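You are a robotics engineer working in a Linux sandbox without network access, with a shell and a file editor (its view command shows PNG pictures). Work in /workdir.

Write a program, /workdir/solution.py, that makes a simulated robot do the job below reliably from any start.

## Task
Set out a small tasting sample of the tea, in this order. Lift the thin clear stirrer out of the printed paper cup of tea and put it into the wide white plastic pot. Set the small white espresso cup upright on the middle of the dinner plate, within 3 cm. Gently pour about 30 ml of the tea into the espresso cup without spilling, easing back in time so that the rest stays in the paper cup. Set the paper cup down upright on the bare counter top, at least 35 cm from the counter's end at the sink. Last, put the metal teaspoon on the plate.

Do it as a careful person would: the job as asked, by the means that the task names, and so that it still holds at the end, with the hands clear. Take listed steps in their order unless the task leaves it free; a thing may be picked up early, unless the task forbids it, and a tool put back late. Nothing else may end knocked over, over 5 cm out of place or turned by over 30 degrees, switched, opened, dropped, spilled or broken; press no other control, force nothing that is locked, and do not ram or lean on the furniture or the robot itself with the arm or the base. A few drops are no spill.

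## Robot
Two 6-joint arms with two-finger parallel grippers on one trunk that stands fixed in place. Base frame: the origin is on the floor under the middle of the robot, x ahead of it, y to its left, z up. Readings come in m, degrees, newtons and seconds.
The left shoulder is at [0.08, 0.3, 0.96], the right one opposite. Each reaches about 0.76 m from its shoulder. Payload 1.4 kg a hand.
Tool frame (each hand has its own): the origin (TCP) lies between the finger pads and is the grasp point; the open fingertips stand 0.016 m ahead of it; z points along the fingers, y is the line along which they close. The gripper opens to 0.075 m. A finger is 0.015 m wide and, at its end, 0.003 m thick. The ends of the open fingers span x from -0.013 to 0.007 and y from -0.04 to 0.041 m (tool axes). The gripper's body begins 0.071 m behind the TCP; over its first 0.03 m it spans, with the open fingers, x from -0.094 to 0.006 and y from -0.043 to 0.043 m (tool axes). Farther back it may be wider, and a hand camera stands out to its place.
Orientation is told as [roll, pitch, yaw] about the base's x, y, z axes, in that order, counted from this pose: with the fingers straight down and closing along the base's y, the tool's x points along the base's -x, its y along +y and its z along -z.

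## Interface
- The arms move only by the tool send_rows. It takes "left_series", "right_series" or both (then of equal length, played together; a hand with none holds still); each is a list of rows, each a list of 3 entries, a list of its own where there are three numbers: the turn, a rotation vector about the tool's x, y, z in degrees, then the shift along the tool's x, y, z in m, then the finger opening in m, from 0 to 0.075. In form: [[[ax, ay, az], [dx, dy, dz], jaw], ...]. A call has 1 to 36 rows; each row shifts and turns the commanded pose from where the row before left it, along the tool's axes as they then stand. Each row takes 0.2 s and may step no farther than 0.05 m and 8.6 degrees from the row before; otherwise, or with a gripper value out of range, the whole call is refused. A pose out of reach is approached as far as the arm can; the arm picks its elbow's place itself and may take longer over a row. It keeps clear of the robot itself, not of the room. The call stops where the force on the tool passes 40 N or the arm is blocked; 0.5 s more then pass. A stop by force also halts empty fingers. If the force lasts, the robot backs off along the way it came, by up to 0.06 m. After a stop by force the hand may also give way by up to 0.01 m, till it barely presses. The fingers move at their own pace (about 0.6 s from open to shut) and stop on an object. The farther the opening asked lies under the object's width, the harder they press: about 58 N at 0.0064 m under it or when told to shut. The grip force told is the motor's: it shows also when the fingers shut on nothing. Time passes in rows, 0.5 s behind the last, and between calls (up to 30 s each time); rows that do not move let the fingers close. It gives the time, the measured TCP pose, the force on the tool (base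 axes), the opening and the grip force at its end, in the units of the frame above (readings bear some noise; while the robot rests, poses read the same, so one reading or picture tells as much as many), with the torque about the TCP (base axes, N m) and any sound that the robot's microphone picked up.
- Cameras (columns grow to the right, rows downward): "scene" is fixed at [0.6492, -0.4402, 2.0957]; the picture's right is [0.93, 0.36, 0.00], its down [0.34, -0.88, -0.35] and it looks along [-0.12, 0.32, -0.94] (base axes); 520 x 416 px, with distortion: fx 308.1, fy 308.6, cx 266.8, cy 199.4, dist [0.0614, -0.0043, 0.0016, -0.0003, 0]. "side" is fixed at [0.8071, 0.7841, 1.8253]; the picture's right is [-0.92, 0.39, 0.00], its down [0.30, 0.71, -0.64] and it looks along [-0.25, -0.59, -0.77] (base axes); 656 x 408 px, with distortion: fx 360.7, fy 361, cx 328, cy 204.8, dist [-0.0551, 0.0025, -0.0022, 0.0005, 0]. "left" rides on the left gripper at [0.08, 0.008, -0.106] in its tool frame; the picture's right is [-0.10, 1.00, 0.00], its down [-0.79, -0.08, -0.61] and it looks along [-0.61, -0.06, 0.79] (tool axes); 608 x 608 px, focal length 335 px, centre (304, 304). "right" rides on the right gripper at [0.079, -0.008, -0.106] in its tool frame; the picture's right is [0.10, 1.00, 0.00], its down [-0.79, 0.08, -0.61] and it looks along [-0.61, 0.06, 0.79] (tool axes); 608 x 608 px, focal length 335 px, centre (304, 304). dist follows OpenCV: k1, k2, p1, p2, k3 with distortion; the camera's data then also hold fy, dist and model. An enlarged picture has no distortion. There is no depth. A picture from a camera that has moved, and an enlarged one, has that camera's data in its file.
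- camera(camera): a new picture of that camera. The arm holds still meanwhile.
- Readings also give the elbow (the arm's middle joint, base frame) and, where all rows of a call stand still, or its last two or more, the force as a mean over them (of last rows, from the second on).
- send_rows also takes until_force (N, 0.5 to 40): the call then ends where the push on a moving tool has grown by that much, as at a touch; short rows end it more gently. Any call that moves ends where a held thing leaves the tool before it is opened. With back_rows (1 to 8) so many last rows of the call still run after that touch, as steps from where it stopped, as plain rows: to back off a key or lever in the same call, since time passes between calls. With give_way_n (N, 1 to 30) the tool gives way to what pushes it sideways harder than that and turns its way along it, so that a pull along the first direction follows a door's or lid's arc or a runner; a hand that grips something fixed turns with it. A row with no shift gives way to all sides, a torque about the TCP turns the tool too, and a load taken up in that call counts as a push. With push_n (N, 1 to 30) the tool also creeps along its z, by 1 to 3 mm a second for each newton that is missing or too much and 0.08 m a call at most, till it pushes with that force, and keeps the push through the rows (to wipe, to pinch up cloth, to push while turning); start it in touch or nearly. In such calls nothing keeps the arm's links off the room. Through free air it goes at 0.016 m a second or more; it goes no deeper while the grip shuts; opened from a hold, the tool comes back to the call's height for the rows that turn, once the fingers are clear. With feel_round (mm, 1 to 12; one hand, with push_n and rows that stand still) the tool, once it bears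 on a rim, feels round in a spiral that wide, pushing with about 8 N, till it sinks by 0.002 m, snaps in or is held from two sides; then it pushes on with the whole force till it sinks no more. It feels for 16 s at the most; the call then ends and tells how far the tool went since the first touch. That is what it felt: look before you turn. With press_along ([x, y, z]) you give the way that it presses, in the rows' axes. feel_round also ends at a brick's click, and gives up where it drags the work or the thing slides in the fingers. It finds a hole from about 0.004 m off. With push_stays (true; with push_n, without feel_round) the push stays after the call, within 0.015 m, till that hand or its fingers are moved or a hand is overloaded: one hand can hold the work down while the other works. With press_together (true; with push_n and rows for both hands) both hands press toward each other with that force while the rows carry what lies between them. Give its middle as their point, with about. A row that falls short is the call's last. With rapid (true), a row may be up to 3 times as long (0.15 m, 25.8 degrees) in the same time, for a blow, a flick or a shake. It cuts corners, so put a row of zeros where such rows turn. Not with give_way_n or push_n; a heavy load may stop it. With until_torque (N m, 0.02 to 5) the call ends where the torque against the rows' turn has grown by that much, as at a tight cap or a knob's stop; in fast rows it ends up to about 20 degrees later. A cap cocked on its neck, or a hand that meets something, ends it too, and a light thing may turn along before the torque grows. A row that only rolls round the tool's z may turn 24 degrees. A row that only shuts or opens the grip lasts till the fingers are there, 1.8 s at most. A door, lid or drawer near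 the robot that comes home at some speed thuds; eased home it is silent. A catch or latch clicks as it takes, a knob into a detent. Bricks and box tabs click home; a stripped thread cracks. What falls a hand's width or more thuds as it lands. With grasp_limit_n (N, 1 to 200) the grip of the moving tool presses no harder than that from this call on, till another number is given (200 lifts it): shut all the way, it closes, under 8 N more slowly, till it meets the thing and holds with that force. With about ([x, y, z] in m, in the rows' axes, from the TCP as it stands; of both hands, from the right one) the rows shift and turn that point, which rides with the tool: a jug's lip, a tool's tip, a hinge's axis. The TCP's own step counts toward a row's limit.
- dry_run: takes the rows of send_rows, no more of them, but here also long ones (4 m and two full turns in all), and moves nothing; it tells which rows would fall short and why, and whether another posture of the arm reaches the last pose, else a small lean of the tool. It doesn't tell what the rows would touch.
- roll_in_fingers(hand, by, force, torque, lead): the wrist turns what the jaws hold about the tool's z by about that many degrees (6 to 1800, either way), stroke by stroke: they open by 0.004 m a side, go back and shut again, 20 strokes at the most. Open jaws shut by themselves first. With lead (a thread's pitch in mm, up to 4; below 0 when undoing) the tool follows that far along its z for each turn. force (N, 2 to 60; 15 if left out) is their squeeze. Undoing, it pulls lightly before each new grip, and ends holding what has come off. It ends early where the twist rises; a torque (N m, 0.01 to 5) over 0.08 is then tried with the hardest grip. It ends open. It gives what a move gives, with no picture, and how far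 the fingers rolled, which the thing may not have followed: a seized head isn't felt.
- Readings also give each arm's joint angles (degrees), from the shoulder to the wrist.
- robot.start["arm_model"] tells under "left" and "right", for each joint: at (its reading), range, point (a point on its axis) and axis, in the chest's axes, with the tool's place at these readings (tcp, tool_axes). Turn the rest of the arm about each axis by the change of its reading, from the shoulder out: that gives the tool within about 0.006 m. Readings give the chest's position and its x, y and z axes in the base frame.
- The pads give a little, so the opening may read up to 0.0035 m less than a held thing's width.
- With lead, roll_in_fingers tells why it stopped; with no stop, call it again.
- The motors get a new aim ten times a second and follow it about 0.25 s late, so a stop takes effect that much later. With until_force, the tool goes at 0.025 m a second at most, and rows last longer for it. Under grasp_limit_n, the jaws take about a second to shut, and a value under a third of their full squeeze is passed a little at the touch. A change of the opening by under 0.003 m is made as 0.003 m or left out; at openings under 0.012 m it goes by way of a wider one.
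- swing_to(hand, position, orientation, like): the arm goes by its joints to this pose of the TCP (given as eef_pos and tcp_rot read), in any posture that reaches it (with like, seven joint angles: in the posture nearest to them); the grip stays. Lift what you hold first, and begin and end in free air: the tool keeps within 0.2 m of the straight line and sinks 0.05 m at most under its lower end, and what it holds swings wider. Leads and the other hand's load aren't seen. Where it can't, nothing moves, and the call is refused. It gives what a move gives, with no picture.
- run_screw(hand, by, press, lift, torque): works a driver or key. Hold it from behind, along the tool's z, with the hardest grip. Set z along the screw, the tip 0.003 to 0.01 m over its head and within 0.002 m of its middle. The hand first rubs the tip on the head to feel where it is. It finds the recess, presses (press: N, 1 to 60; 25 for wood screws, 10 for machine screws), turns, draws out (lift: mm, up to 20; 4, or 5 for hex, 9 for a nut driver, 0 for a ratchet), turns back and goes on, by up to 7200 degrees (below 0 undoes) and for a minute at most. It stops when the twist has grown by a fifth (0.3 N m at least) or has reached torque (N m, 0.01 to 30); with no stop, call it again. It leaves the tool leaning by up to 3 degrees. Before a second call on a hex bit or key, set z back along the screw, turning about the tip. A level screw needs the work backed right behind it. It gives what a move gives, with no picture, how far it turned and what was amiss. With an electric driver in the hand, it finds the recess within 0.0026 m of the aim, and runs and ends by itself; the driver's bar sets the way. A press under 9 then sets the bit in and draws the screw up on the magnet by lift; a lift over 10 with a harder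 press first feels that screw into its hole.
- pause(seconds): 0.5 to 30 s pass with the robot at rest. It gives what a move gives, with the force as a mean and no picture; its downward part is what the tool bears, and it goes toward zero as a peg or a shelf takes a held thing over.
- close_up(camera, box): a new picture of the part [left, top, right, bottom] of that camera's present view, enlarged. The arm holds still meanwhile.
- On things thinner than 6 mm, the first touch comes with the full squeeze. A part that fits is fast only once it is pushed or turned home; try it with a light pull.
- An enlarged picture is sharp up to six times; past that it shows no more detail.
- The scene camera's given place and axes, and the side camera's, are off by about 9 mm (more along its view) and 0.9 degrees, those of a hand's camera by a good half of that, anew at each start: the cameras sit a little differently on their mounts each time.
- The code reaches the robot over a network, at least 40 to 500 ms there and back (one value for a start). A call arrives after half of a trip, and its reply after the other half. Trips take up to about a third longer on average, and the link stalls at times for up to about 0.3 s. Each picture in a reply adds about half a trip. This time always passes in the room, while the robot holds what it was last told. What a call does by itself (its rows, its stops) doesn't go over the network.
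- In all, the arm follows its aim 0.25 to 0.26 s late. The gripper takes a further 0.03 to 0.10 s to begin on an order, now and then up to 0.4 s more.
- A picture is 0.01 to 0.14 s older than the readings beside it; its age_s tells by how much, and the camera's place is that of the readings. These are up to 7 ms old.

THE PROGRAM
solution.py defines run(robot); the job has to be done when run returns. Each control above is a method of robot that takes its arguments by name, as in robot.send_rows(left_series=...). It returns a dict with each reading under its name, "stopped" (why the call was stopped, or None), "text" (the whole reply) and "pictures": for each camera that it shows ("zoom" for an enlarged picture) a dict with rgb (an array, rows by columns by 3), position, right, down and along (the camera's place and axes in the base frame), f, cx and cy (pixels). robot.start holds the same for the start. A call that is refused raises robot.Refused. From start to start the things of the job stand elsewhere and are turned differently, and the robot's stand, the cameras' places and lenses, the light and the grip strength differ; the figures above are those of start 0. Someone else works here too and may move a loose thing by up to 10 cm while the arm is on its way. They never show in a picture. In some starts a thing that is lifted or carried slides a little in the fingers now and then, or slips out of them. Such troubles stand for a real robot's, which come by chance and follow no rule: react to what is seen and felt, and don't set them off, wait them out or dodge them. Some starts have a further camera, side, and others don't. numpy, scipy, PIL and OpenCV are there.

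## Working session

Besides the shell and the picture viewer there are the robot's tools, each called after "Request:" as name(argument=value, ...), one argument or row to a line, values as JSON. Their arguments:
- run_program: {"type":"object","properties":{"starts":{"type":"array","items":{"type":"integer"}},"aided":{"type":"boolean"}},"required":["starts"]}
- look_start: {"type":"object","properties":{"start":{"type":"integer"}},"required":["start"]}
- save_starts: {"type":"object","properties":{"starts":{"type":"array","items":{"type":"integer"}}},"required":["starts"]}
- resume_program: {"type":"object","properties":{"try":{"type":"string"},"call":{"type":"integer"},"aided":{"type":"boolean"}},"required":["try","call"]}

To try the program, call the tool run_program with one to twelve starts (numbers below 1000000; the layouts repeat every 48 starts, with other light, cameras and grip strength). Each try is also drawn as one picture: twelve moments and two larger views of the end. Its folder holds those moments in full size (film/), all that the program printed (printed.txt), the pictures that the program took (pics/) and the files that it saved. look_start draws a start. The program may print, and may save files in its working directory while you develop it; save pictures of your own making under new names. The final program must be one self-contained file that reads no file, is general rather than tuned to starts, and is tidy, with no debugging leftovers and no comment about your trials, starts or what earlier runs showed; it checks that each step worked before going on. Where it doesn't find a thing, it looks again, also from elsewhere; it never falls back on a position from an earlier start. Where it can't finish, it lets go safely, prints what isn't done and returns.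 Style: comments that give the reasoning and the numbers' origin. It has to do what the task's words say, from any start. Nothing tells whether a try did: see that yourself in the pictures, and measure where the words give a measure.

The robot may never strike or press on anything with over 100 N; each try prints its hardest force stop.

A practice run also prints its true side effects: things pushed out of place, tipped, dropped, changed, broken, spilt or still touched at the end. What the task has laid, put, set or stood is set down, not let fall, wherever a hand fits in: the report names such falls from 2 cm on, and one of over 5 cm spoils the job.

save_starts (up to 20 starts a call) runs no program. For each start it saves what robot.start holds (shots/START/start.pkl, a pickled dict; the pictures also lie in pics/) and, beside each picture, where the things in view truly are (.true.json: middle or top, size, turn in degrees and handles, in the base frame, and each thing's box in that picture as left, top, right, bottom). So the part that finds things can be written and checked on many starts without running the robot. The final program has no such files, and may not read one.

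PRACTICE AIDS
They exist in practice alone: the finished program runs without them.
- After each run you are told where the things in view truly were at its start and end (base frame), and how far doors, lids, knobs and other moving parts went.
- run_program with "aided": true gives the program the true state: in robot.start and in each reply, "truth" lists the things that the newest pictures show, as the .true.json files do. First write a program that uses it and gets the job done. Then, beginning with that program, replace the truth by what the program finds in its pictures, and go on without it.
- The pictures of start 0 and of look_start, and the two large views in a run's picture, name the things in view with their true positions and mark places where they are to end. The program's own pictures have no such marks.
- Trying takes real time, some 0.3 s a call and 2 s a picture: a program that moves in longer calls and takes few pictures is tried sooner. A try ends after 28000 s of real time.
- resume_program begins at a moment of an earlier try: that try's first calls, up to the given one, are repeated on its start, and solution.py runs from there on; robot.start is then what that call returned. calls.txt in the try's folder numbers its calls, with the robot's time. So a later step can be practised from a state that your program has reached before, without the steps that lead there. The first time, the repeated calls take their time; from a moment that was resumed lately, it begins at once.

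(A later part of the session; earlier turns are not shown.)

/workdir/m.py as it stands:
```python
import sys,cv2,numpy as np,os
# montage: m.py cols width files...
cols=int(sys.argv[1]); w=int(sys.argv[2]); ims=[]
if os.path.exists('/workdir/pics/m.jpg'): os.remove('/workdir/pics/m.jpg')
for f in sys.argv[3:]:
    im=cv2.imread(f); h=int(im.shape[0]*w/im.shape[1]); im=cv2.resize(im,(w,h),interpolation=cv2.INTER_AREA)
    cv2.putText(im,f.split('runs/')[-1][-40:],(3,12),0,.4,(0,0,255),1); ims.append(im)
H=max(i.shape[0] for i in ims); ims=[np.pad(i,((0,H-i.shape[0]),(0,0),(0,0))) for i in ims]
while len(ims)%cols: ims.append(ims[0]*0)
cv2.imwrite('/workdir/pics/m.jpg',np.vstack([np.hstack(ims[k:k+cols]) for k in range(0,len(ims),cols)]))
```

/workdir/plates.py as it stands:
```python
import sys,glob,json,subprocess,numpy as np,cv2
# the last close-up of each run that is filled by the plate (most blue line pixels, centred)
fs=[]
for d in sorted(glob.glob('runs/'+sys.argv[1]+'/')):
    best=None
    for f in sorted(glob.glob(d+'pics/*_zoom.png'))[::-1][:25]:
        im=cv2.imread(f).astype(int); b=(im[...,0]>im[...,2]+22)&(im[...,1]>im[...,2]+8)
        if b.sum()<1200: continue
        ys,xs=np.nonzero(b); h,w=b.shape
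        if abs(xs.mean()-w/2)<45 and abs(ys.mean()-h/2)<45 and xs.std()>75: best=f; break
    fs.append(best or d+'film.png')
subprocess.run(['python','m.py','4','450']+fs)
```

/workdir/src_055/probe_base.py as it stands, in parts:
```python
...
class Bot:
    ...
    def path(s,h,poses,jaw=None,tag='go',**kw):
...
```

Request:
run_program(
  starts=[20513,53577,33335,63947,36867,65569,19772,47592,22786,52399,48177,93006],
)

```text
start 20513: the program ran to its end; ended at 272 s after 178 calls; force stops 0; side effects: none; picture: runs/062_start20513/film.png
truly, at the start (base frame, m): drink stirrer middle [0.559, -0.505, 0.907], turned -92.0 degrees; deli pot middle [0.585, -0.599, 0.881], turned -90.0 degrees; espresso cup middle [0.45, -0.289, 0.878], turned 175.0 degrees; dinner plate middle [0.643, -0.212, 0.862], turned -91.0 degrees; paper cup middle [0.55, -0.498, 0.894], turned -90.0 degrees; cooled counter top top [0.71, 0.55, 0.85], turned -90.0 degrees; teaspoon middle [0.409, -0.571, 0.857], turned 123.0 degrees; ham pack middle [0.43, 0.15, 0.855], turned -90.0 degrees; cooled counter defrost button middle [0.322, -0.541, 0.678], slid to -0.0 (shut 0.0, open 0.004); mince portion middle [0.66, 0.27, 0.889], turned 56.0 degrees; cooled counter standby button middle [0.322, -0.541, 0.663], slid to -0.0 (shut 0.0, open 0.004); mince portion middle [0.66, 0.37, 0.889], turned 67.0 degrees; mince portion middle [0.66, 0.47, 0.889], turned -174.0 degrees; prep board middle [0.71, 0.37, 0.859], turned -88.0 degrees; mince portion middle [0.76, 0.37, 0.889], turned -101.0 degrees; mince portion middle [0.76, 0.47, 0.889], turned 175.0 degrees
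truly, at the end (base frame, m): drink stirrer middle [0.585, -0.613, 0.891], turned -9.0 degrees; deli pot middle [0.585, -0.599, 0.881], turned -90.0 degrees; espresso cup middle [0.635, -0.209, 0.883], turned 179.0 degrees; dinner plate middle [0.643, -0.212, 0.862], turned -91.0 degrees; paper cup middle [0.466, -0.063, 0.894], turned -38.0 degrees; cooled counter top top [0.71, 0.55, 0.85], turned -90.0 degrees; teaspoon middle [0.639, -0.281, 0.874], turned 175.0 degrees
truly, parts that move: cooled counter defrost button slides from 0 (shut) to 4 (open) mm: -0 at the start, -0 to -0 on the way, -0 at the end; cooled counter standby button slides from 0 (shut) to 4 (open) mm: -0 at the start, -0 to -0 on the way, -0 at the end; burger press ram slides from 0 (shut) to 97 (open) mm: -0 at the start, -0 to -0 on the way, -0 at the end; burger press lever turns from 0 (shut) to 92 (open) degrees: -0 at the start, -0 to -0 on the way, -0 at the end; condenser panel turns from 0 (shut) to 95 (open) degrees: 0 at the start, 0 to 0 on the way, 0 at the end
All done; the sample reads 29 ml.

start 53577: the program ran to its end; ended at 299 s after 192 calls; force stops 0; side effects: none; picture: runs/062_start53577/film.png
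truly, at the start (base frame, m): drink stirrer middle [0.559, -0.455, 0.907], turned -92.0 degrees; deli pot middle [0.735, -0.478, 0.881], turned 175.0 degrees; espresso cup middle [0.403, -0.206, 0.878], turned -171.0 degrees; dinner plate middle [0.63, -0.185, 0.862], turned -67.0 degrees; paper cup middle [0.55, -0.448, 0.894], turned -90.0 degrees; cooled counter top top [0.71, 0.6, 0.85], turned -90.0 degrees; teaspoon middle [0.55, -0.566, 0.857], turned -118.0 degrees; ham pack middle [0.43, 0.2, 0.855], turned -90.0 degrees; cooled counter defrost button middle [0.322, -0.491, 0.678], slid to -0.0 (shut 0.0, open 0.004); mince portion middle [0.66, 0.32, 0.889], turned 56.0 degrees; cooled counter standby button middle [0.322, -0.491, 0.663], slid to -0.0 (shut 0.0, open 0.004); mince portion middle [0.66, 0.42, 0.889], turned 67.0 degrees; prep board middle [0.71, 0.42, 0.859], turned -88.0 degrees; mince portion middle [0.66, 0.52, 0.889], turned -174.0 degrees; mince portion middle [0.76, 0.42, 0.889], turned -101.0 degrees; mince portion middle [0.76, 0.52, 0.889], turned 175.0 degrees
truly, at the end (base frame, m): drink stirrer middle [0.728, -0.489, 0.891], turned -36.0 degrees; deli pot middle [0.735, -0.478, 0.881], turned 175.0 degrees; espresso cup middle [0.624, -0.186, 0.883], turned -174.0 degrees; dinner plate middle [0.63, -0.185, 0.862], turned -67.0 degrees; paper cup middle [0.583, 0.026, 0.894], turned -42.0 degrees; cooled counter top top [0.71, 0.6, 0.85], turned -90.0 degrees; teaspoon middle [0.641, -0.252, 0.87], turned -17.0 degrees
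truly, parts that move: cooled counter defrost button slides from 0 (shut) to 4 (open) mm: -0 at the start, -0 to -0 on the way, -0 at the end; cooled counter standby button slides from 0 (shut) to 4 (open) mm: -0 at the start, -0 to -0 on the way, -0 at the end; burger press ram slides from 0 (shut) to 97 (open) mm: -0 at the start, -0 to -0 on the way, -0 at the end; burger press lever turns from 0 (shut) to 92 (open) degrees: -0 at the start, -0 to -0 on the way, -0 at the end
All done; the sample reads 29 ml.

start 33335: the program ran to its end; ended at 318 s after 193 calls; force stops 0; side effects: none; picture: runs/062_start33335/film.png
truly, at the start (base frame, m): drink stirrer middle [0.559, -0.405, 0.907], turned -92.0 degrees; deli pot middle [0.667, -0.469, 0.881], turned -126.0 degrees; espresso cup middle [0.395, -0.194, 0.878], turned -69.0 degrees; dinner plate middle [0.739, -0.148, 0.862], turned -75.0 degrees; paper cup middle [0.55, -0.398, 0.894], turned -90.0 degrees; cooled counter top top [0.71, 0.65, 0.85], turned -90.0 degrees; teaspoon middle [0.379, -0.563, 0.857], turned -8.0 degrees; ham pack middle [0.43, 0.25, 0.855], turned -90.0 degrees; cooled counter defrost button middle [0.322, -0.441, 0.678], slid to -0.0 (shut 0.0, open 0.004); mince portion middle [0.66, 0.37, 0.889], turned 56.0 degrees; cooled counter standby button middle [0.322, -0.441, 0.663], slid to -0.0 (shut 0.0, open 0.004); mince portion middle [0.66, 0.47, 0.889], turned 67.0 degrees; prep board middle [0.71, 0.47, 0.859], turned -88.0 degrees; mince portion middle [0.66, 0.57, 0.889], turned -174.0 degrees; mince portion middle [0.76, 0.47, 0.889], turned -101.0 degrees; deep steel pan middle [0.592, -0.818, 0.94], turned -1.0 degrees
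truly, at the end (base frame, m): drink stirrer middle [0.673, -0.457, 0.891], turned -23.0 degrees; deli pot middle [0.667, -0.469, 0.881], turned -126.0 degrees; espresso cup middle [0.736, -0.155, 0.883], turned -35.0 degrees; dinner plate middle [0.739, -0.148, 0.862], turned -75.0 degrees; paper cup middle [0.539, -0.022, 0.894], turned -54.0 degrees; cooled counter top top [0.71, 0.65, 0.85], turned -90.0 degrees; teaspoon middle [0.693, -0.102, 0.869], turned 21.0 degrees
truly, parts that move: cooled counter defrost button slides from 0 (shut) to 4 (open) mm: -0 at the start, -0 to -0 on the way, -0 at the end; cooled counter standby button slides from 0 (shut) to 4 (open) mm: -0 at the start, -0 to -0 on the way, -0 at the end; burger press ram slides from 0 (shut) to 97 (open) mm: -0 at the start, -0 to -0 on the way, -0 at the end; burger press lever turns from 0 (shut) to 92 (open) degrees: -0 at the start, -0 to -0 on the way, -0 at the end
All done; the sample reads 31 ml.

start 63947: the program ran to its end; ended at 320 s after 188 calls; force stops 0; side effects: none; picture: runs/062_start63947/film.png
truly, at the start (base frame, m): drink stirrer middle [0.559, -0.405, 0.907], turned -92.0 degrees; deli pot middle [0.663, -0.391, 0.881], turned 121.0 degrees; espresso cup middle [0.36, -0.268, 0.878], turned -8.0 degrees; dinner plate middle [0.587, -0.172, 0.862], turned 91.0 degrees; paper cup middle [0.55, -0.398, 0.894], turned -90.0 degrees; cooled counter top top [0.71, 0.65, 0.85], turned -90.0 degrees; teaspoon middle [0.382, -0.548, 0.857], turned 147.0 degrees; ham pack middle [0.43, 0.25, 0.855], turned -90.0 degrees; mince portion middle [0.66, 0.37, 0.889], turned 56.0 degrees; cooled counter defrost button middle [0.322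, -0.441, 0.678], slid to -0.0 (shut 0.0, open 0.004); cooled counter standby button middle [0.322, -0.441, 0.663], slid to -0.0 (shut 0.0, open 0.004); mince portion middle [0.66, 0.47, 0.889], turned 67.0 degrees; prep board middle [0.71, 0.47, 0.859], turned -88.0 degrees; mince portion middle [0.66, 0.57, 0.889], turned -174.0 degrees; mince portion middle [0.76, 0.47, 0.889], turned -101.0 degrees; deep steel pan middle [0.592, -0.818, 0.94], turned -1.0 degrees
truly, at the end (base frame, m): drink stirrer middle [0.663, -0.404, 0.89], turned 178.0 degrees; deli pot middle [0.663, -0.391, 0.881], turned 121.0 degrees; espresso cup middle [0.597, -0.172, 0.883], turned 1.0 degrees; dinner plate middle [0.587, -0.172, 0.862], turned 91.0 degrees; paper cup middle [0.536, 0.042, 0.894], turned -43.0 degrees; cooled counter top top [0.71, 0.65, 0.85], turned -90.0 degrees; teaspoon middle [0.571, -0.115, 0.868], turned -144.0 degrees
truly, parts that move: cooled counter defrost button slides from 0 (shut) to 4 (open) mm: -0 at the start, -0 to -0 on the way, -0 at the end; cooled counter standby button slides from 0 (shut) to 4 (open) mm: -0 at the start, -0 to -0 on the way, -0 at the end; burger press ram slides from 0 (shut) to 97 (open) mm: -0 at the start, -0 to -0 on the way, -0 at the end; burger press lever turns from 0 (shut) to 92 (open) degrees: -0 at the start, -0 to -0 on the way, -0 at the end
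All done; the sample reads 30 ml.

start 36867: the program ran to its end; ended at 294 s after 193 calls; force stops 0; side effects: none; picture: runs/062_start36867/film.png
truly, at the start (base frame, m): drink stirrer middle [0.559, -0.505, 0.907], turned -92.0 degrees; deli pot middle [0.708, -0.618, 0.881], turned 76.0 degrees; espresso cup middle [0.42, -0.306, 0.878], turned -171.0 degrees; dinner plate middle [0.702, -0.194, 0.862], turned 156.0 degrees; paper cup middle [0.55, -0.498, 0.894], turned -90.0 degrees; cooled counter top top [0.71, 0.55, 0.85], turned -90.0 degrees; teaspoon middle [0.534, -0.588, 0.857], turned 2.0 degrees; ham pack middle [0.43, 0.15, 0.855], turned -90.0 degrees; cooled counter defrost button middle [0.322, -0.541, 0.678], slid to -0.0 (shut 0.0, open 0.004); cooled counter standby button middle [0.322, -0.541, 0.663], slid to -0.0 (shut 0.0, open 0.004); mince portion middle [0.66, 0.27, 0.889], turned 56.0 degrees; mince portion middle [0.66, 0.37, 0.889], turned 67.0 degrees; mince portion middle [0.66, 0.47, 0.889], turned -174.0 degrees; prep board middle [0.71, 0.37, 0.859], turned -88.0 degrees; mince portion middle [0.76, 0.37, 0.889], turned -101.0 degrees; mince portion middle [0.76, 0.47, 0.889], turned 175.0 degrees
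truly, at the end (base frame, m): drink stirrer middle [0.71, -0.605, 0.89], turned -9.0 degrees; deli pot middle [0.708, -0.618, 0.881], turned 76.0 degrees; espresso cup middle [0.694, -0.198, 0.883], turned -168.0 degrees; dinner plate middle [0.702, -0.194, 0.862], turned 156.0 degrees; paper cup middle [0.497, -0.062, 0.894], turned -42.0 degrees; cooled counter top top [0.71, 0.55, 0.85], turned -90.0 degrees; teaspoon middle [0.676, -0.135, 0.873], turned 34.0 degrees
truly, parts that move: cooled counter defrost button slides from 0 (shut) to 4 (open) mm: -0 at the start, -0 to -0 on the way, -0 at the end; cooled counter standby button slides from 0 (shut) to 4 (open) mm: -0 at the start, -0 to -0 on the way, -0 at the end; burger press ram slides from 0 (shut) to 97 (open) mm: -0 at the start, -0 to -0 on the way, -0 at the end; burger press lever turns from 0 (shut) to 92 (open) degrees: -0 at the start, -0 to -0 on the way, -0 at the end
All done; the sample reads 29 ml.

start 65569: the program ran to its end; ended at 263 s after 180 calls; force stops 0; side effects: none; picture: runs/062_start65569/film.png
truly, at the start (base frame, m): deli pot middle [0.702, -0.611, 0.881], turned 152.0 degrees; espresso cup middle [0.454, -0.311, 0.878], turned -116.0 degrees; dinner plate middle [0.678, -0.253, 0.862], turned -90.0 degrees; paper cup middle [0.55, -0.498, 0.894], turned -90.0 degrees; cooled counter top top [0.71, 0.55, 0.85], turned -90.0 degrees; teaspoon middle [0.391, -0.509, 0.857], turned 152.0 degrees; ham pack middle [0.43, 0.15, 0.855], turned -90.0 degrees; cooled counter defrost button middle [0.322, -0.541, 0.678], slid to -0.0 (shut 0.0, open 0.004); cooled counter standby button middle [0.322, -0.541, 0.663], slid to -0.0 (shut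 0.0, open 0.004); mince portion middle [0.66, 0.27, 0.889], turned 56.0 degrees; mince portion middle [0.66, 0.37, 0.889], turned 67.0 degrees; mince portion middle [0.66, 0.47, 0.889], turned -174.0 degrees; prep board middle [0.71, 0.37, 0.859], turned -88.0 degrees; mince portion middle [0.76, 0.37, 0.889], turned -101.0 degrees; mince portion middle [0.76, 0.47, 0.889], turned 175.0 degrees
truly, at the end (base frame, m): drink stirrer middle [0.703, -0.597, 0.89], turned -13.0 degrees; deli pot middle [0.702, -0.611, 0.881], turned 152.0 degrees; espresso cup middle [0.675, -0.255, 0.883], turned -154.0 degrees; dinner plate middle [0.678, -0.253, 0.862], turned -90.0 degrees; paper cup middle [0.575, -0.052, 0.894], turned -41.0 degrees; cooled counter top top [0.71, 0.55, 0.85], turned -90.0 degrees; teaspoon middle [0.654, -0.196, 0.872], turned -155.0 degrees
truly, parts that move: cooled counter defrost button slides from 0 (shut) to 4 (open) mm: -0 at the start, -0 to -0 on the way, -0 at the end; cooled counter standby button slides from 0 (shut) to 4 (open) mm: -0 at the start, -0 to -0 on the way, -0 at the end; burger press ram slides from 0 (shut) to 97 (open) mm: -0 at the start, -0 to -0 on the way, -0 at the end; burger press lever turns from 0 (shut) to 92 (open) degrees: -0 at the start, -0 to -0 on the way, -0 at the end
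All done; the sample reads 29 ml.

start 19772: the program ran to its end; ended at 267 s after 182 calls; force stops 0; side effects: none; picture: runs/062_start19772/film.png
truly, at the start (base frame, m): drink stirrer middle [0.559, -0.405, 0.907], turned -92.0 degrees; deli pot middle [0.739, -0.528, 0.881], turned -77.0 degrees; espresso cup middle [0.462, -0.282, 0.878], turned -51.0 degrees; dinner plate middle [0.66, -0.23, 0.862], turned -90.0 degrees; paper cup middle [0.55, -0.398, 0.894], turned -90.0 degrees; cooled counter top top [0.71, 0.65, 0.85], turned -90.0 degrees; teaspoon middle [0.368, -0.532, 0.857], turned 113.0 degrees; ham pack middle [0.43, 0.25, 0.855], turned -90.0 degrees; mince portion middle [0.66, 0.37, 0.889], turned 56.0 degrees; cooled counter defrost button middle [0.322, -0.441, 0.678], slid to -0.0 (shut 0.0, open 0.004); cooled counter standby button middle [0.322, -0.441, 0.663], slid to -0.0 (shut 0.0, open 0.004); mince portion middle [0.66, 0.47, 0.889], turned 67.0 degrees; prep board middle [0.71, 0.47, 0.859], turned -88.0 degrees; mince portion middle [0.66, 0.57, 0.889], turned -174.0 degrees; mince portion middle [0.76, 0.47, 0.889], turned -101.0 degrees; deep steel pan middle [0.592, -0.818, 0.94], turned -1.0 degrees
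truly, at the end (base frame, m): drink stirrer middle [0.742, -0.515, 0.891], turned -7.0 degrees; deli pot middle [0.739, -0.528, 0.881], turned -77.0 degrees; espresso cup middle [0.673, -0.233, 0.883], turned -20.0 degrees; dinner plate middle [0.66, -0.23, 0.862], turned -90.0 degrees; paper cup middle [0.516, -0.05, 0.894], turned -45.0 degrees; cooled counter top top [0.71, 0.65, 0.85], turned -90.0 degrees; teaspoon middle [0.655, -0.289, 0.869], turned 155.0 degrees
truly, parts that move: cooled counter defrost button slides from 0 (shut) to 4 (open) mm: -0 at the start, -0 to -0 on the way, -0 at the end; cooled counter standby button slides from 0 (shut) to 4 (open) mm: -0 at the start, -0 to -0 on the way, -0 at the end; burger press ram slides from 0 (shut) to 97 (open) mm: -0 at the start, -0 to -0 on the way, -0 at the end; burger press lever turns from 0 (shut) to 92 (open) degrees: -0 at the start, -0 to -0 on the way, -0 at the end
All done; the sample reads 30 ml.

start 47592: the program ran to its end; ended at 293 s after 180 calls; force stops 0; side effects: none; picture: runs/062_start47592/film.png
truly, at the start (base frame, m): deli pot middle [0.653, -0.638, 0.881], turned 147.0 degrees; espresso cup middle [0.373, -0.271, 0.878], turned -172.0 degrees; dinner plate middle [0.663, -0.264, 0.862], turned 92.0 degrees; paper cup middle [0.55, -0.498, 0.894], turned -90.0 degrees; cooled counter top top [0.71, 0.55, 0.85], turned -90.0 degrees; teaspoon middle [0.445, -0.632, 0.857], turned -155.0 degrees; ham pack middle [0.43, 0.15, 0.855], turned -90.0 degrees; cooled counter defrost button middle [0.322, -0.541, 0.678], slid to -0.0 (shut 0.0, open 0.004); mince portion middle [0.66, 0.27, 0.889], turned 56.0 degrees; cooled counter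 standby button middle [0.322, -0.541, 0.663], slid to -0.0 (shut 0.0, open 0.004); mince portion middle [0.66, 0.37, 0.889], turned 67.0 degrees; mince portion middle [0.66, 0.47, 0.889], turned -174.0 degrees; prep board middle [0.71, 0.37, 0.859], turned -88.0 degrees; mince portion middle [0.76, 0.37, 0.889], turned -101.0 degrees; mince portion middle [0.76, 0.47, 0.889], turned 175.0 degrees
truly, at the end (base frame, m): drink stirrer middle [0.648, -0.651, 0.891], turned -25.0 degrees; deli pot middle [0.653, -0.638, 0.881], turned 147.0 degrees; espresso cup middle [0.658, -0.264, 0.883], turned -174.0 degrees; dinner plate middle [0.663, -0.264, 0.862], turned 91.0 degrees; paper cup middle [0.542, -0.081, 0.894], turned -44.0 degrees; cooled counter top top [0.71, 0.55, 0.85], turned -90.0 degrees; teaspoon middle [0.65, -0.209, 0.868], turned -147.0 degrees
truly, parts that move: cooled counter defrost button slides from 0 (shut) to 4 (open) mm: -0 at the start, -0 to -0 on the way, -0 at the end; cooled counter standby button slides from 0 (shut) to 4 (open) mm: -0 at the start, -0 to -0 on the way, -0 at the end; burger press ram slides from 0 (shut) to 97 (open) mm: -0 at the start, -0 to -0 on the way, -0 at the end; burger press lever turns from 0 (shut) to 92 (open) degrees: -0 at the start, -0 to -0 on the way, -0 at the end
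All done; the sample reads 30 ml.

start 22786: the program ran to its end; ended at 275 s after 184 calls; force stops 0; side effects: none; picture: runs/062_start22786/film.png
truly, at the start (base frame, m): drink stirrer middle [0.559, -0.505, 0.907], turned -92.0 degrees; deli pot middle [0.608, -0.607, 0.881], turned 80.0 degrees; espresso cup middle [0.476, -0.366, 0.878], turned 46.0 degrees; dinner plate middle [0.737, -0.271, 0.862], turned 7.0 degrees; paper cup middle [0.55, -0.498, 0.894], turned -90.0 degrees; cooled counter top top [0.71, 0.55, 0.85], turned -90.0 degrees; teaspoon middle [0.453, -0.643, 0.857], turned 172.0 degrees; ham pack middle [0.43, 0.15, 0.855], turned -90.0 degrees; cooled counter defrost button middle [0.322, -0.541, 0.678], slid to -0.0 (shut 0.0, open 0.004); cooled counter standby button middle [0.322, -0.541, 0.663], slid to -0.0 (shut 0.0, open 0.004); mince portion middle [0.66, 0.27, 0.889], turned 56.0 degrees; mince portion middle [0.66, 0.37, 0.889], turned 67.0 degrees; mince portion middle [0.66, 0.47, 0.889], turned -174.0 degrees; prep board middle [0.71, 0.37, 0.859], turned -88.0 degrees; mince portion middle [0.76, 0.37, 0.889], turned -101.0 degrees; mince portion middle [0.76, 0.47, 0.889], turned 175.0 degrees
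truly, at the end (base frame, m): drink stirrer middle [0.606, -0.621, 0.891], turned -24.0 degrees; deli pot middle [0.608, -0.607, 0.881], turned 80.0 degrees; espresso cup middle [0.75, -0.266, 0.883], turned 29.0 degrees; dinner plate middle [0.737, -0.271, 0.862], turned 7.0 degrees; paper cup middle [0.551, -0.111, 0.894], turned -45.0 degrees; cooled counter top top [0.71, 0.55, 0.85], turned -90.0 degrees; teaspoon middle [0.721, -0.213, 0.868], turned -145.0 degrees
truly, parts that move: cooled counter defrost button slides from 0 (shut) to 4 (open) mm: -0 at the start, -0 to -0 on the way, -0 at the end; cooled counter standby button slides from 0 (shut) to 4 (open) mm: -0 at the start, -0 to -0 on the way, -0 at the end; burger press ram slides from 0 (shut) to 97 (open) mm: -0 at the start, -0 to -0 on the way, -0 at the end; burger press lever turns from 0 (shut) to 92 (open) degrees: -0 at the start, -0 to -0 on the way, -0 at the end
All done; the sample reads 30 ml.

start 52399: the program ran to its end; ended at 346 s after 193 calls; force stops 0; side effects: none; picture: runs/062_start52399/film.png
truly, at the start (base frame, m): drink stirrer middle [0.559, -0.405, 0.907], turned -92.0 degrees; deli pot middle [0.68, -0.481, 0.881], turned -98.0 degrees; espresso cup middle [0.349, -0.267, 0.878], turned -104.0 degrees; dinner plate middle [0.658, -0.109, 0.862], turned 76.0 degrees; paper cup middle [0.55, -0.398, 0.894], turned -90.0 degrees; cooled counter top top [0.71, 0.65, 0.85], turned -90.0 degrees; teaspoon middle [0.407, -0.473, 0.857], turned -118.0 degrees; ham pack middle [0.43, 0.25, 0.855], turned -90.0 degrees; mince portion middle [0.66, 0.37, 0.889], turned 56.0 degrees; cooled counter defrost button middle [0.322,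 -0.441, 0.678], slid to -0.0 (shut 0.0, open 0.004); cooled counter standby button middle [0.322, -0.441, 0.663], slid to -0.0 (shut 0.0, open 0.004); mince portion middle [0.66, 0.47, 0.889], turned 67.0 degrees; prep board middle [0.71, 0.47, 0.859], turned -88.0 degrees; mince portion middle [0.66, 0.57, 0.889], turned -174.0 degrees; mince portion middle [0.76, 0.47, 0.889], turned -101.0 degrees; deep steel pan middle [0.592, -0.818, 0.94], turned -1.0 degrees
truly, at the end (base frame, m): drink stirrer middle [0.682, -0.467, 0.89], turned -17.0 degrees; deli pot middle [0.68, -0.481, 0.881], turned -99.0 degrees; espresso cup middle [0.659, -0.115, 0.883], turned -141.0 degrees; dinner plate middle [0.658, -0.109, 0.862], turned 76.0 degrees; paper cup middle [0.477, 0.045, 0.894], turned -35.0 degrees; cooled counter top top [0.71, 0.65, 0.85], turned -90.0 degrees; teaspoon middle [0.629, -0.064, 0.868], turned 16.0 degrees
truly, parts that move: cooled counter defrost button slides from 0 (shut) to 4 (open) mm: -0 at the start, -0 to -0 on the way, -0 at the end; cooled counter standby button slides from 0 (shut) to 4 (open) mm: -0 at the start, -0 to -0 on the way, -0 at the end; burger press ram slides from 0 (shut) to 97 (open) mm: -0 at the start, -0 to -0 on the way, -0 at the end; burger press lever turns from 0 (shut) to 92 (open) degrees: -0 at the start, -0 to -0 on the way, -0 at the end
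All done; the sample reads 36 ml.

start 48177: the program ran to its end; ended at 275 s after 181 calls; force stops 0; side effects: none; picture: runs/062_start48177/film.png
truly, at the start (base frame, m): deli pot middle [0.655, -0.438, 0.881], turned 7.0 degrees; espresso cup middle [0.357, -0.23, 0.878], turned -27.0 degrees; dinner plate middle [0.708, -0.198, 0.862], turned 66.0 degrees; paper cup middle [0.55, -0.448, 0.894], turned -90.0 degrees; cooled counter top top [0.71, 0.6, 0.85], turned -90.0 degrees; teaspoon middle [0.363, -0.55, 0.857], turned -76.0 degrees; ham pack middle [0.43, 0.2, 0.855], turned -90.0 degrees; mince portion middle [0.66, 0.32, 0.889], turned 56.0 degrees; cooled counter defrost button middle [0.322, -0.491, 0.678], slid to -0.0 (shut 0.0, open 0.004); cooled counter standby button middle [0.322, -0.491, 0.663], slid to -0.0 (shut 0.0, open 0.004); mince portion middle [0.66, 0.42, 0.889], turned 67.0 degrees; prep board middle [0.71, 0.42, 0.859], turned -88.0 degrees; mince portion middle [0.66, 0.52, 0.889], turned -174.0 degrees; mince portion middle [0.76, 0.42, 0.889], turned -101.0 degrees; mince portion middle [0.76, 0.52, 0.889], turned 175.0 degrees
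truly, at the end (base frame, m): drink stirrer middle [0.653, -0.451, 0.891], turned -176.0 degrees; deli pot middle [0.655, -0.437, 0.881], turned 6.0 degrees; espresso cup middle [0.722, -0.202, 0.883], turned -14.0 degrees; dinner plate middle [0.708, -0.198, 0.862], turned 66.0 degrees; paper cup middle [0.524, -0.057, 0.894], turned -46.0 degrees; cooled counter top top [0.71, 0.6, 0.85], turned -90.0 degrees; teaspoon middle [0.7, -0.262, 0.873], turned -19.0 degrees
truly, parts that move: cooled counter defrost button slides from 0 (shut) to 4 (open) mm: -0 at the start, -0 to -0 on the way, -0 at the end; cooled counter standby button slides from 0 (shut) to 4 (open) mm: -0 at the start, -0 to -0 on the way, -0 at the end; burger press ram slides from 0 (shut) to 97 (open) mm: -0 at the start, -0 to -0 on the way, -0 at the end; burger press lever turns from 0 (shut) to 92 (open) degrees: -0 at the start, -0 to -0 on the way, -0 at the end; condenser panel turns from 0 (shut) to 95 (open) degrees: 0 at the start, 0 to 0 on the way, 0 at the end
While trying to pour the sample: the right arm was stopped: stopped in row 3 (right hand): the held thing left the tool; the commanded pose is now the measured one.
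All done; the sample reads 30 ml.

start 93006: the program ran to its end; ended at 321 s after 183 calls; force stops 0; side effects: none; picture: runs/062_start93006/film.png
truly, at the start (base frame, m): drink stirrer middle [0.559, -0.405, 0.907], turned -92.0 degrees; deli pot middle [0.724, -0.419, 0.881], turned -1.0 degrees; espresso cup middle [0.335, -0.205, 0.878], turned 171.0 degrees; dinner plate middle [0.575, -0.165, 0.862], turned 70.0 degrees; paper cup middle [0.55, -0.398, 0.894], turned -90.0 degrees; teaspoon middle [0.41, -0.5, 0.857], turned 136.0 degrees; ham pack middle [0.43, 0.25, 0.855], turned -90.0 degrees; cooled counter defrost button middle [0.322, -0.441, 0.678], slid to -0.0 (shut 0.0, open 0.004); mince portion middle [0.66, 0.47, 0.889], turned 67.0 degrees; cooled counter standby button middle [0.322, -0.441, 0.663], slid to -0.0 (shut 0.0, open 0.004); prep board middle [0.71, 0.47, 0.859], turned -88.0 degrees; mince portion middle [0.66, 0.57, 0.889], turned -174.0 degrees; mince portion middle [0.76, 0.47, 0.889], turned -101.0 degrees; mince portion middle [0.76, 0.57, 0.889], turned 175.0 degrees
truly, at the end (base frame, m): drink stirrer middle [0.72, -0.432, 0.89], turned 164.0 degrees; deli pot middle [0.724, -0.419, 0.881], turned -1.0 degrees; espresso cup middle [0.569, -0.166, 0.883], turned 179.0 degrees; dinner plate middle [0.575, -0.165, 0.862], turned 70.0 degrees; paper cup middle [0.426, -0.017, 0.894], turned -35.0 degrees; teaspoon middle [0.557, -0.099, 0.874], turned -157.0 degrees
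truly, parts that move: cooled counter defrost button slides from 0 (shut) to 4 (open) mm: -0 at the start, -0 to -0 on the way, -0 at the end; cooled counter standby button slides from 0 (shut) to 4 (open) mm: -0 at the start, -0 to -0 on the way, -0 at the end; burger press ram slides from 0 (shut) to 97 (open) mm: -0 at the start, -0 to -0 on the way, -0 at the end; burger press lever turns from 0 (shut) to 92 (open) degrees: -0 at the start, -0 to -0 on the way, -0 at the end
All done; the sample reads 30 ml.
```

```bash
cd /workdir && python plates.py '062_*' && cp pics/m.jpg pics/plates062.jpg && python m.py 4 450 $(for d in runs/062_*; do ls $d/film/* | tail -1; done) && cp pics/m.jpg pics/ends062.jpg; ls runs/062_start48177/film; python m.py 6 300 $(ls runs/062_start48177/pics/*_right.png | tail -18) && cp pics/m.jpg pics/slip062.jpg
```

```text
00_0s.png
01_12s.png
02_22s.png
03_47s.png
04_69s.png
05_88s.png
06_106s.png
07_128s.png
08_160s.png
09_200s.png
10_235s.png
11_275s.png
```

View /workdir/pics/plates062.jpg

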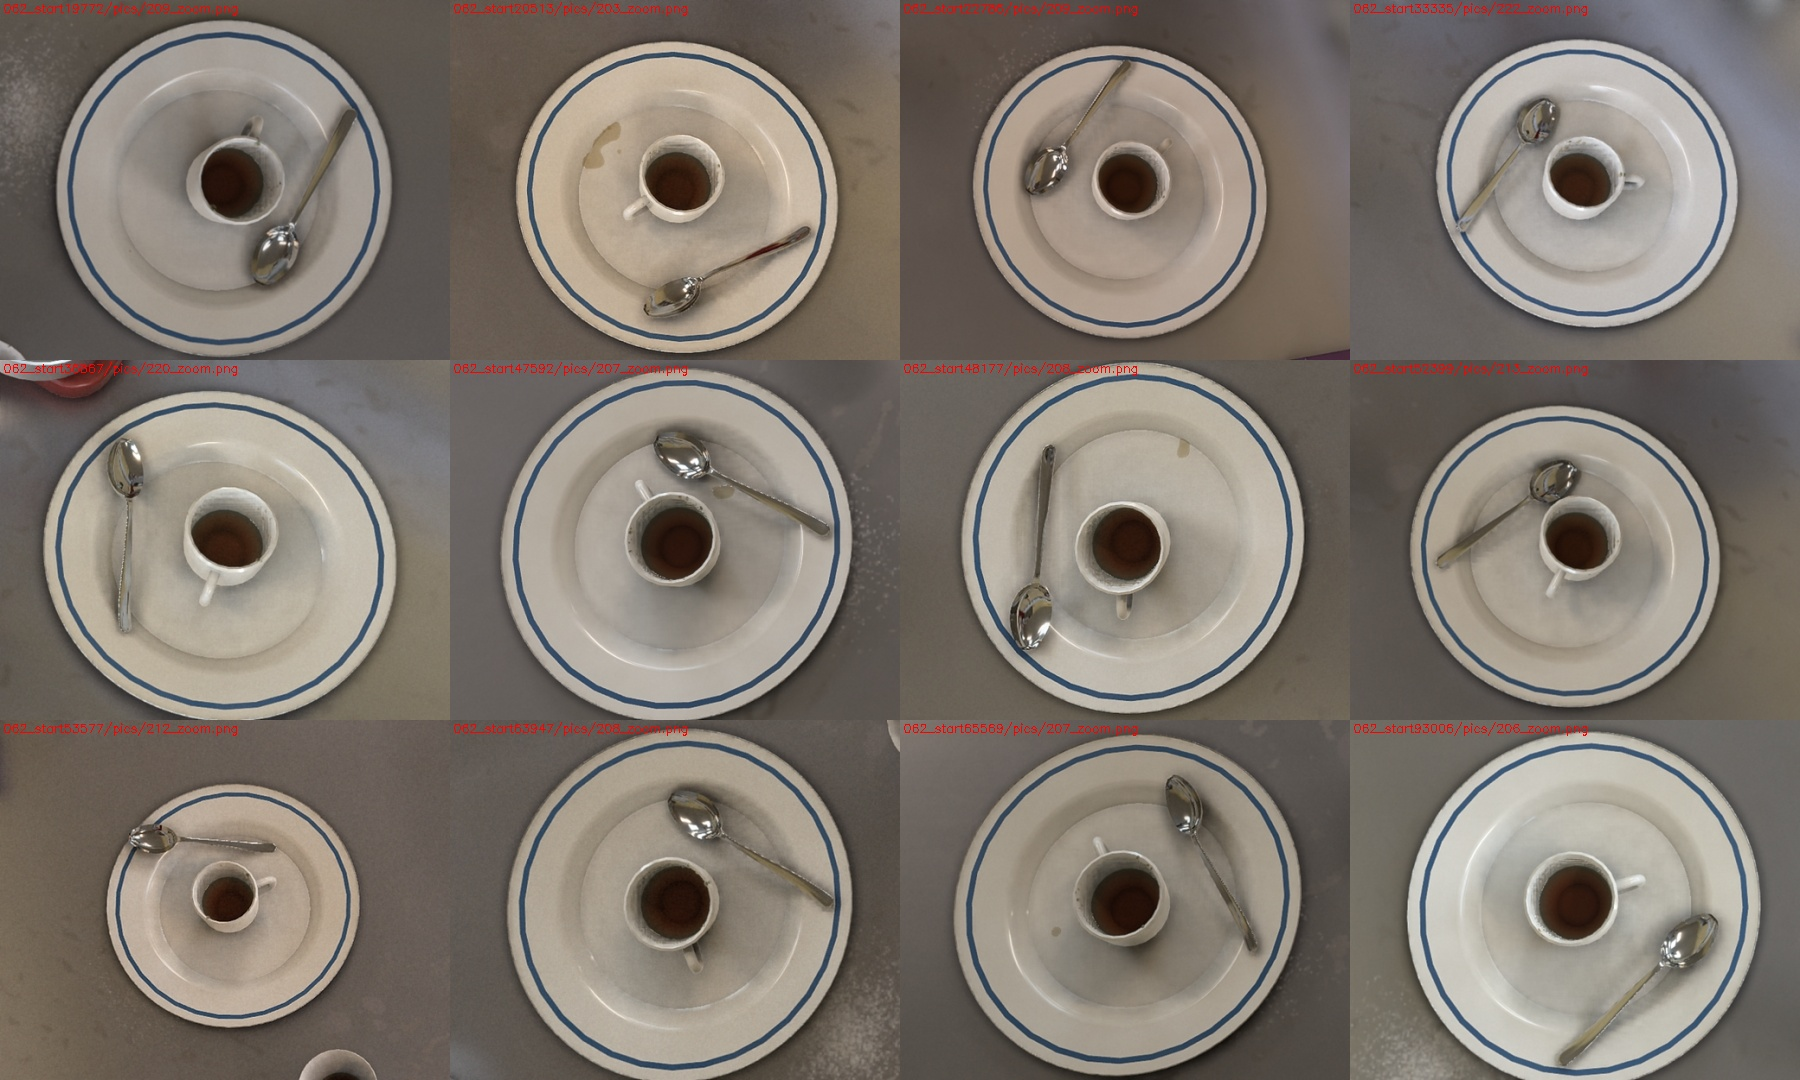

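View /workdir/pics/ends062.jpg

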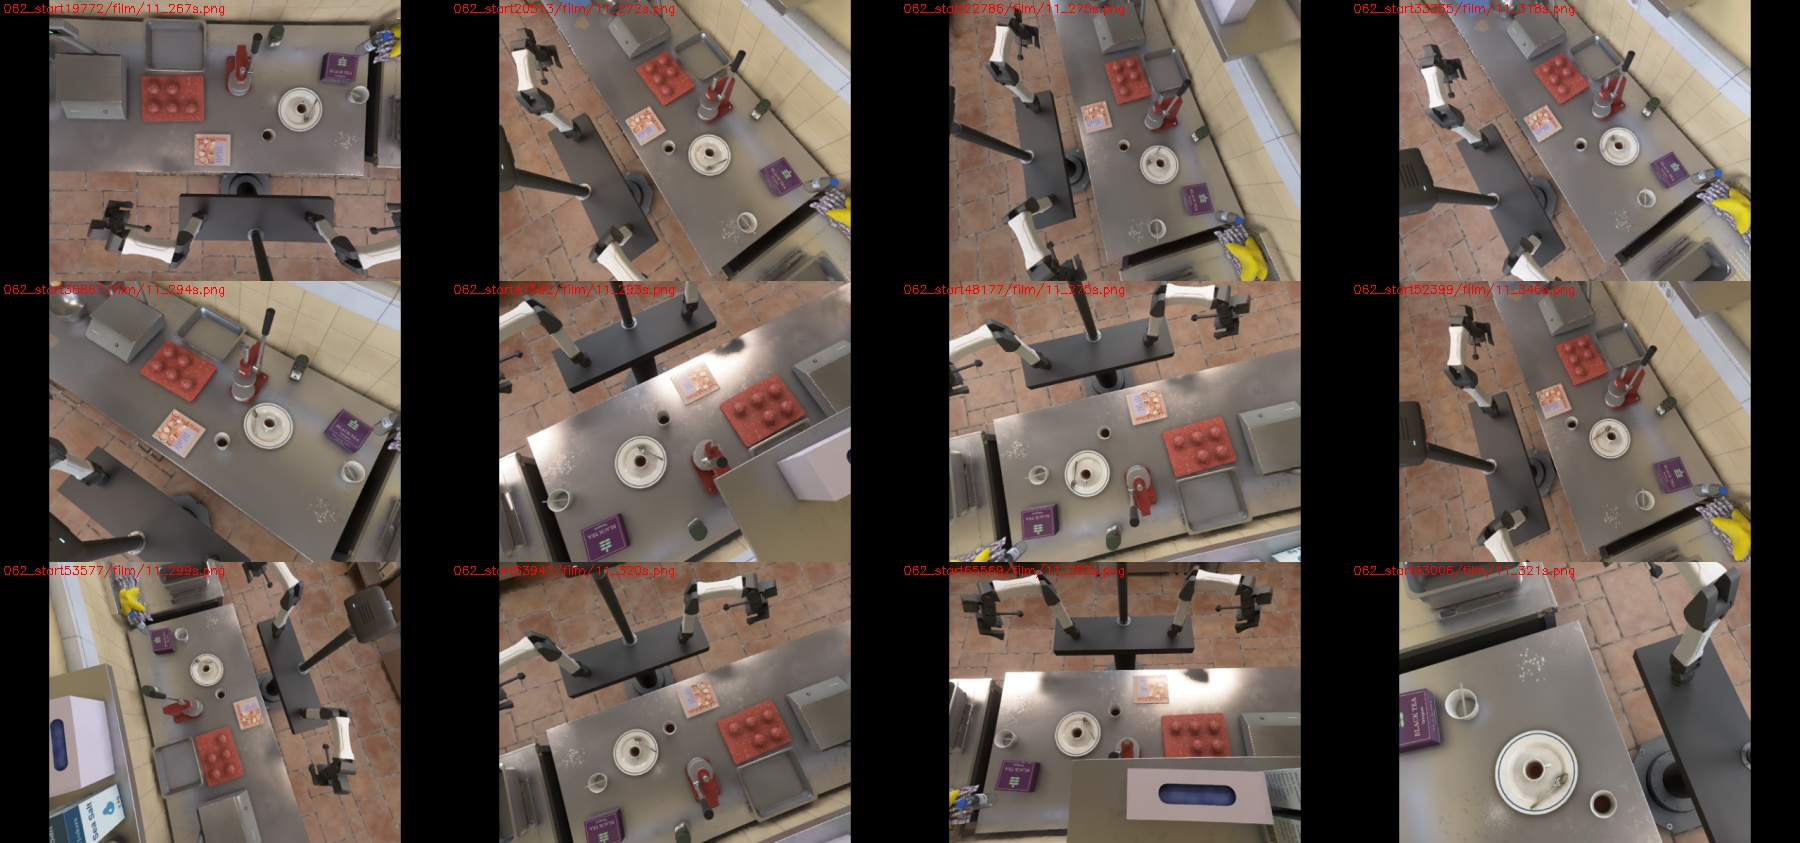

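View /workdir/pics/slip062.jpg

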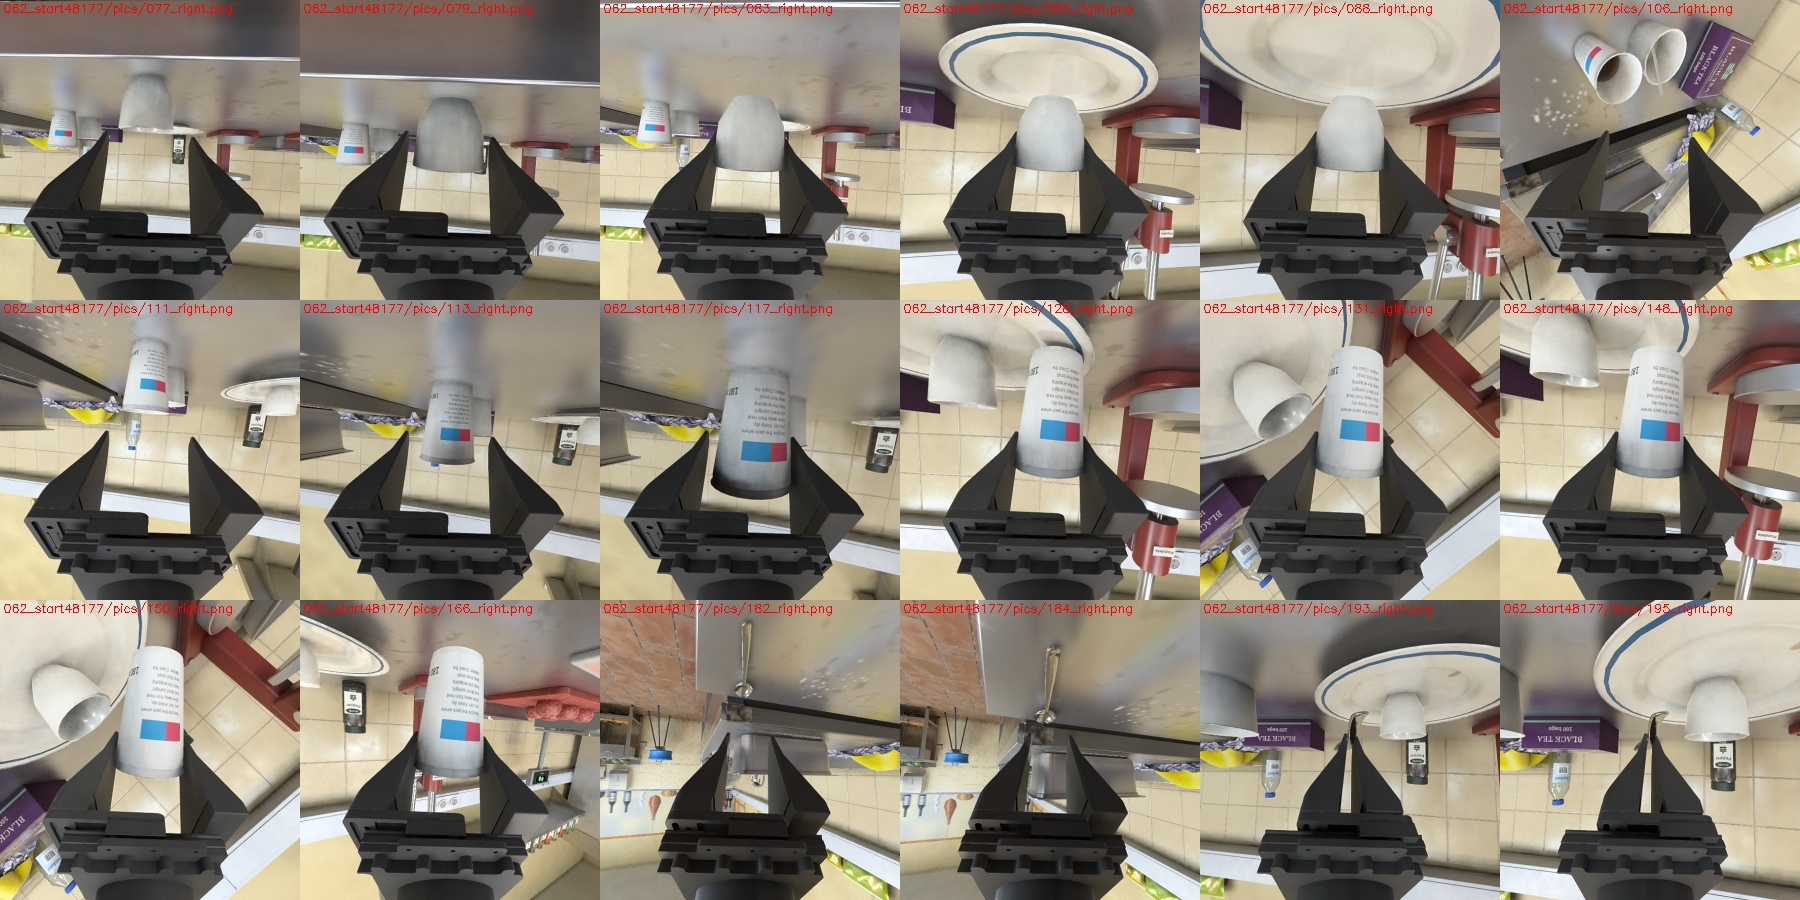

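```bash
cd /workdir && cat > st.py <<'E'
"""for each run: the zoom pictures of the plate after each pour stage (first of each pair), and the aslant look"""
import sys,glob,os,re,subprocess
files=[]
for run in sys.argv[1:]:
    pics=sorted(glob.glob(f'runs/{run}/pics/*.png'))
    names=[os.path.basename(p)[4:-4] for p in pics]
    rows=[]
    for i in range(2,len(pics)-3):
        if names[i-1] in('left','right') and names[i:i+2]==['zoom','zoom'] and names[i+2] in('left','right') and names[i+3]=='zoom':
            rows+= [pics[i+1],pics[i+3]]
    print(run,[os.path.basename(r) for r in rows])
    rows=(rows+rows[-1:]*6)[:6]
    files+=rows
subprocess.run(['python','m.py','6','300',*files])
E
python st.py 062_start20513 062_start47592 062_start48177 062_start52399 058_start6039
```

```text
062_start20513 ['140_zoom.png', '143_zoom.png', '158_zoom.png', '161_zoom.png']
062_start47592 ['138_zoom.png', '141_zoom.png', '157_zoom.png', '160_zoom.png']
062_start48177 ['140_zoom.png', '143_zoom.png', '159_zoom.png', '162_zoom.png']
062_start52399 ['161_zoom.png', '165_zoom.png']
058_start6039 ['140_zoom.png', '143_zoom.png', '159_zoom.png', '162_zoom.png']
```

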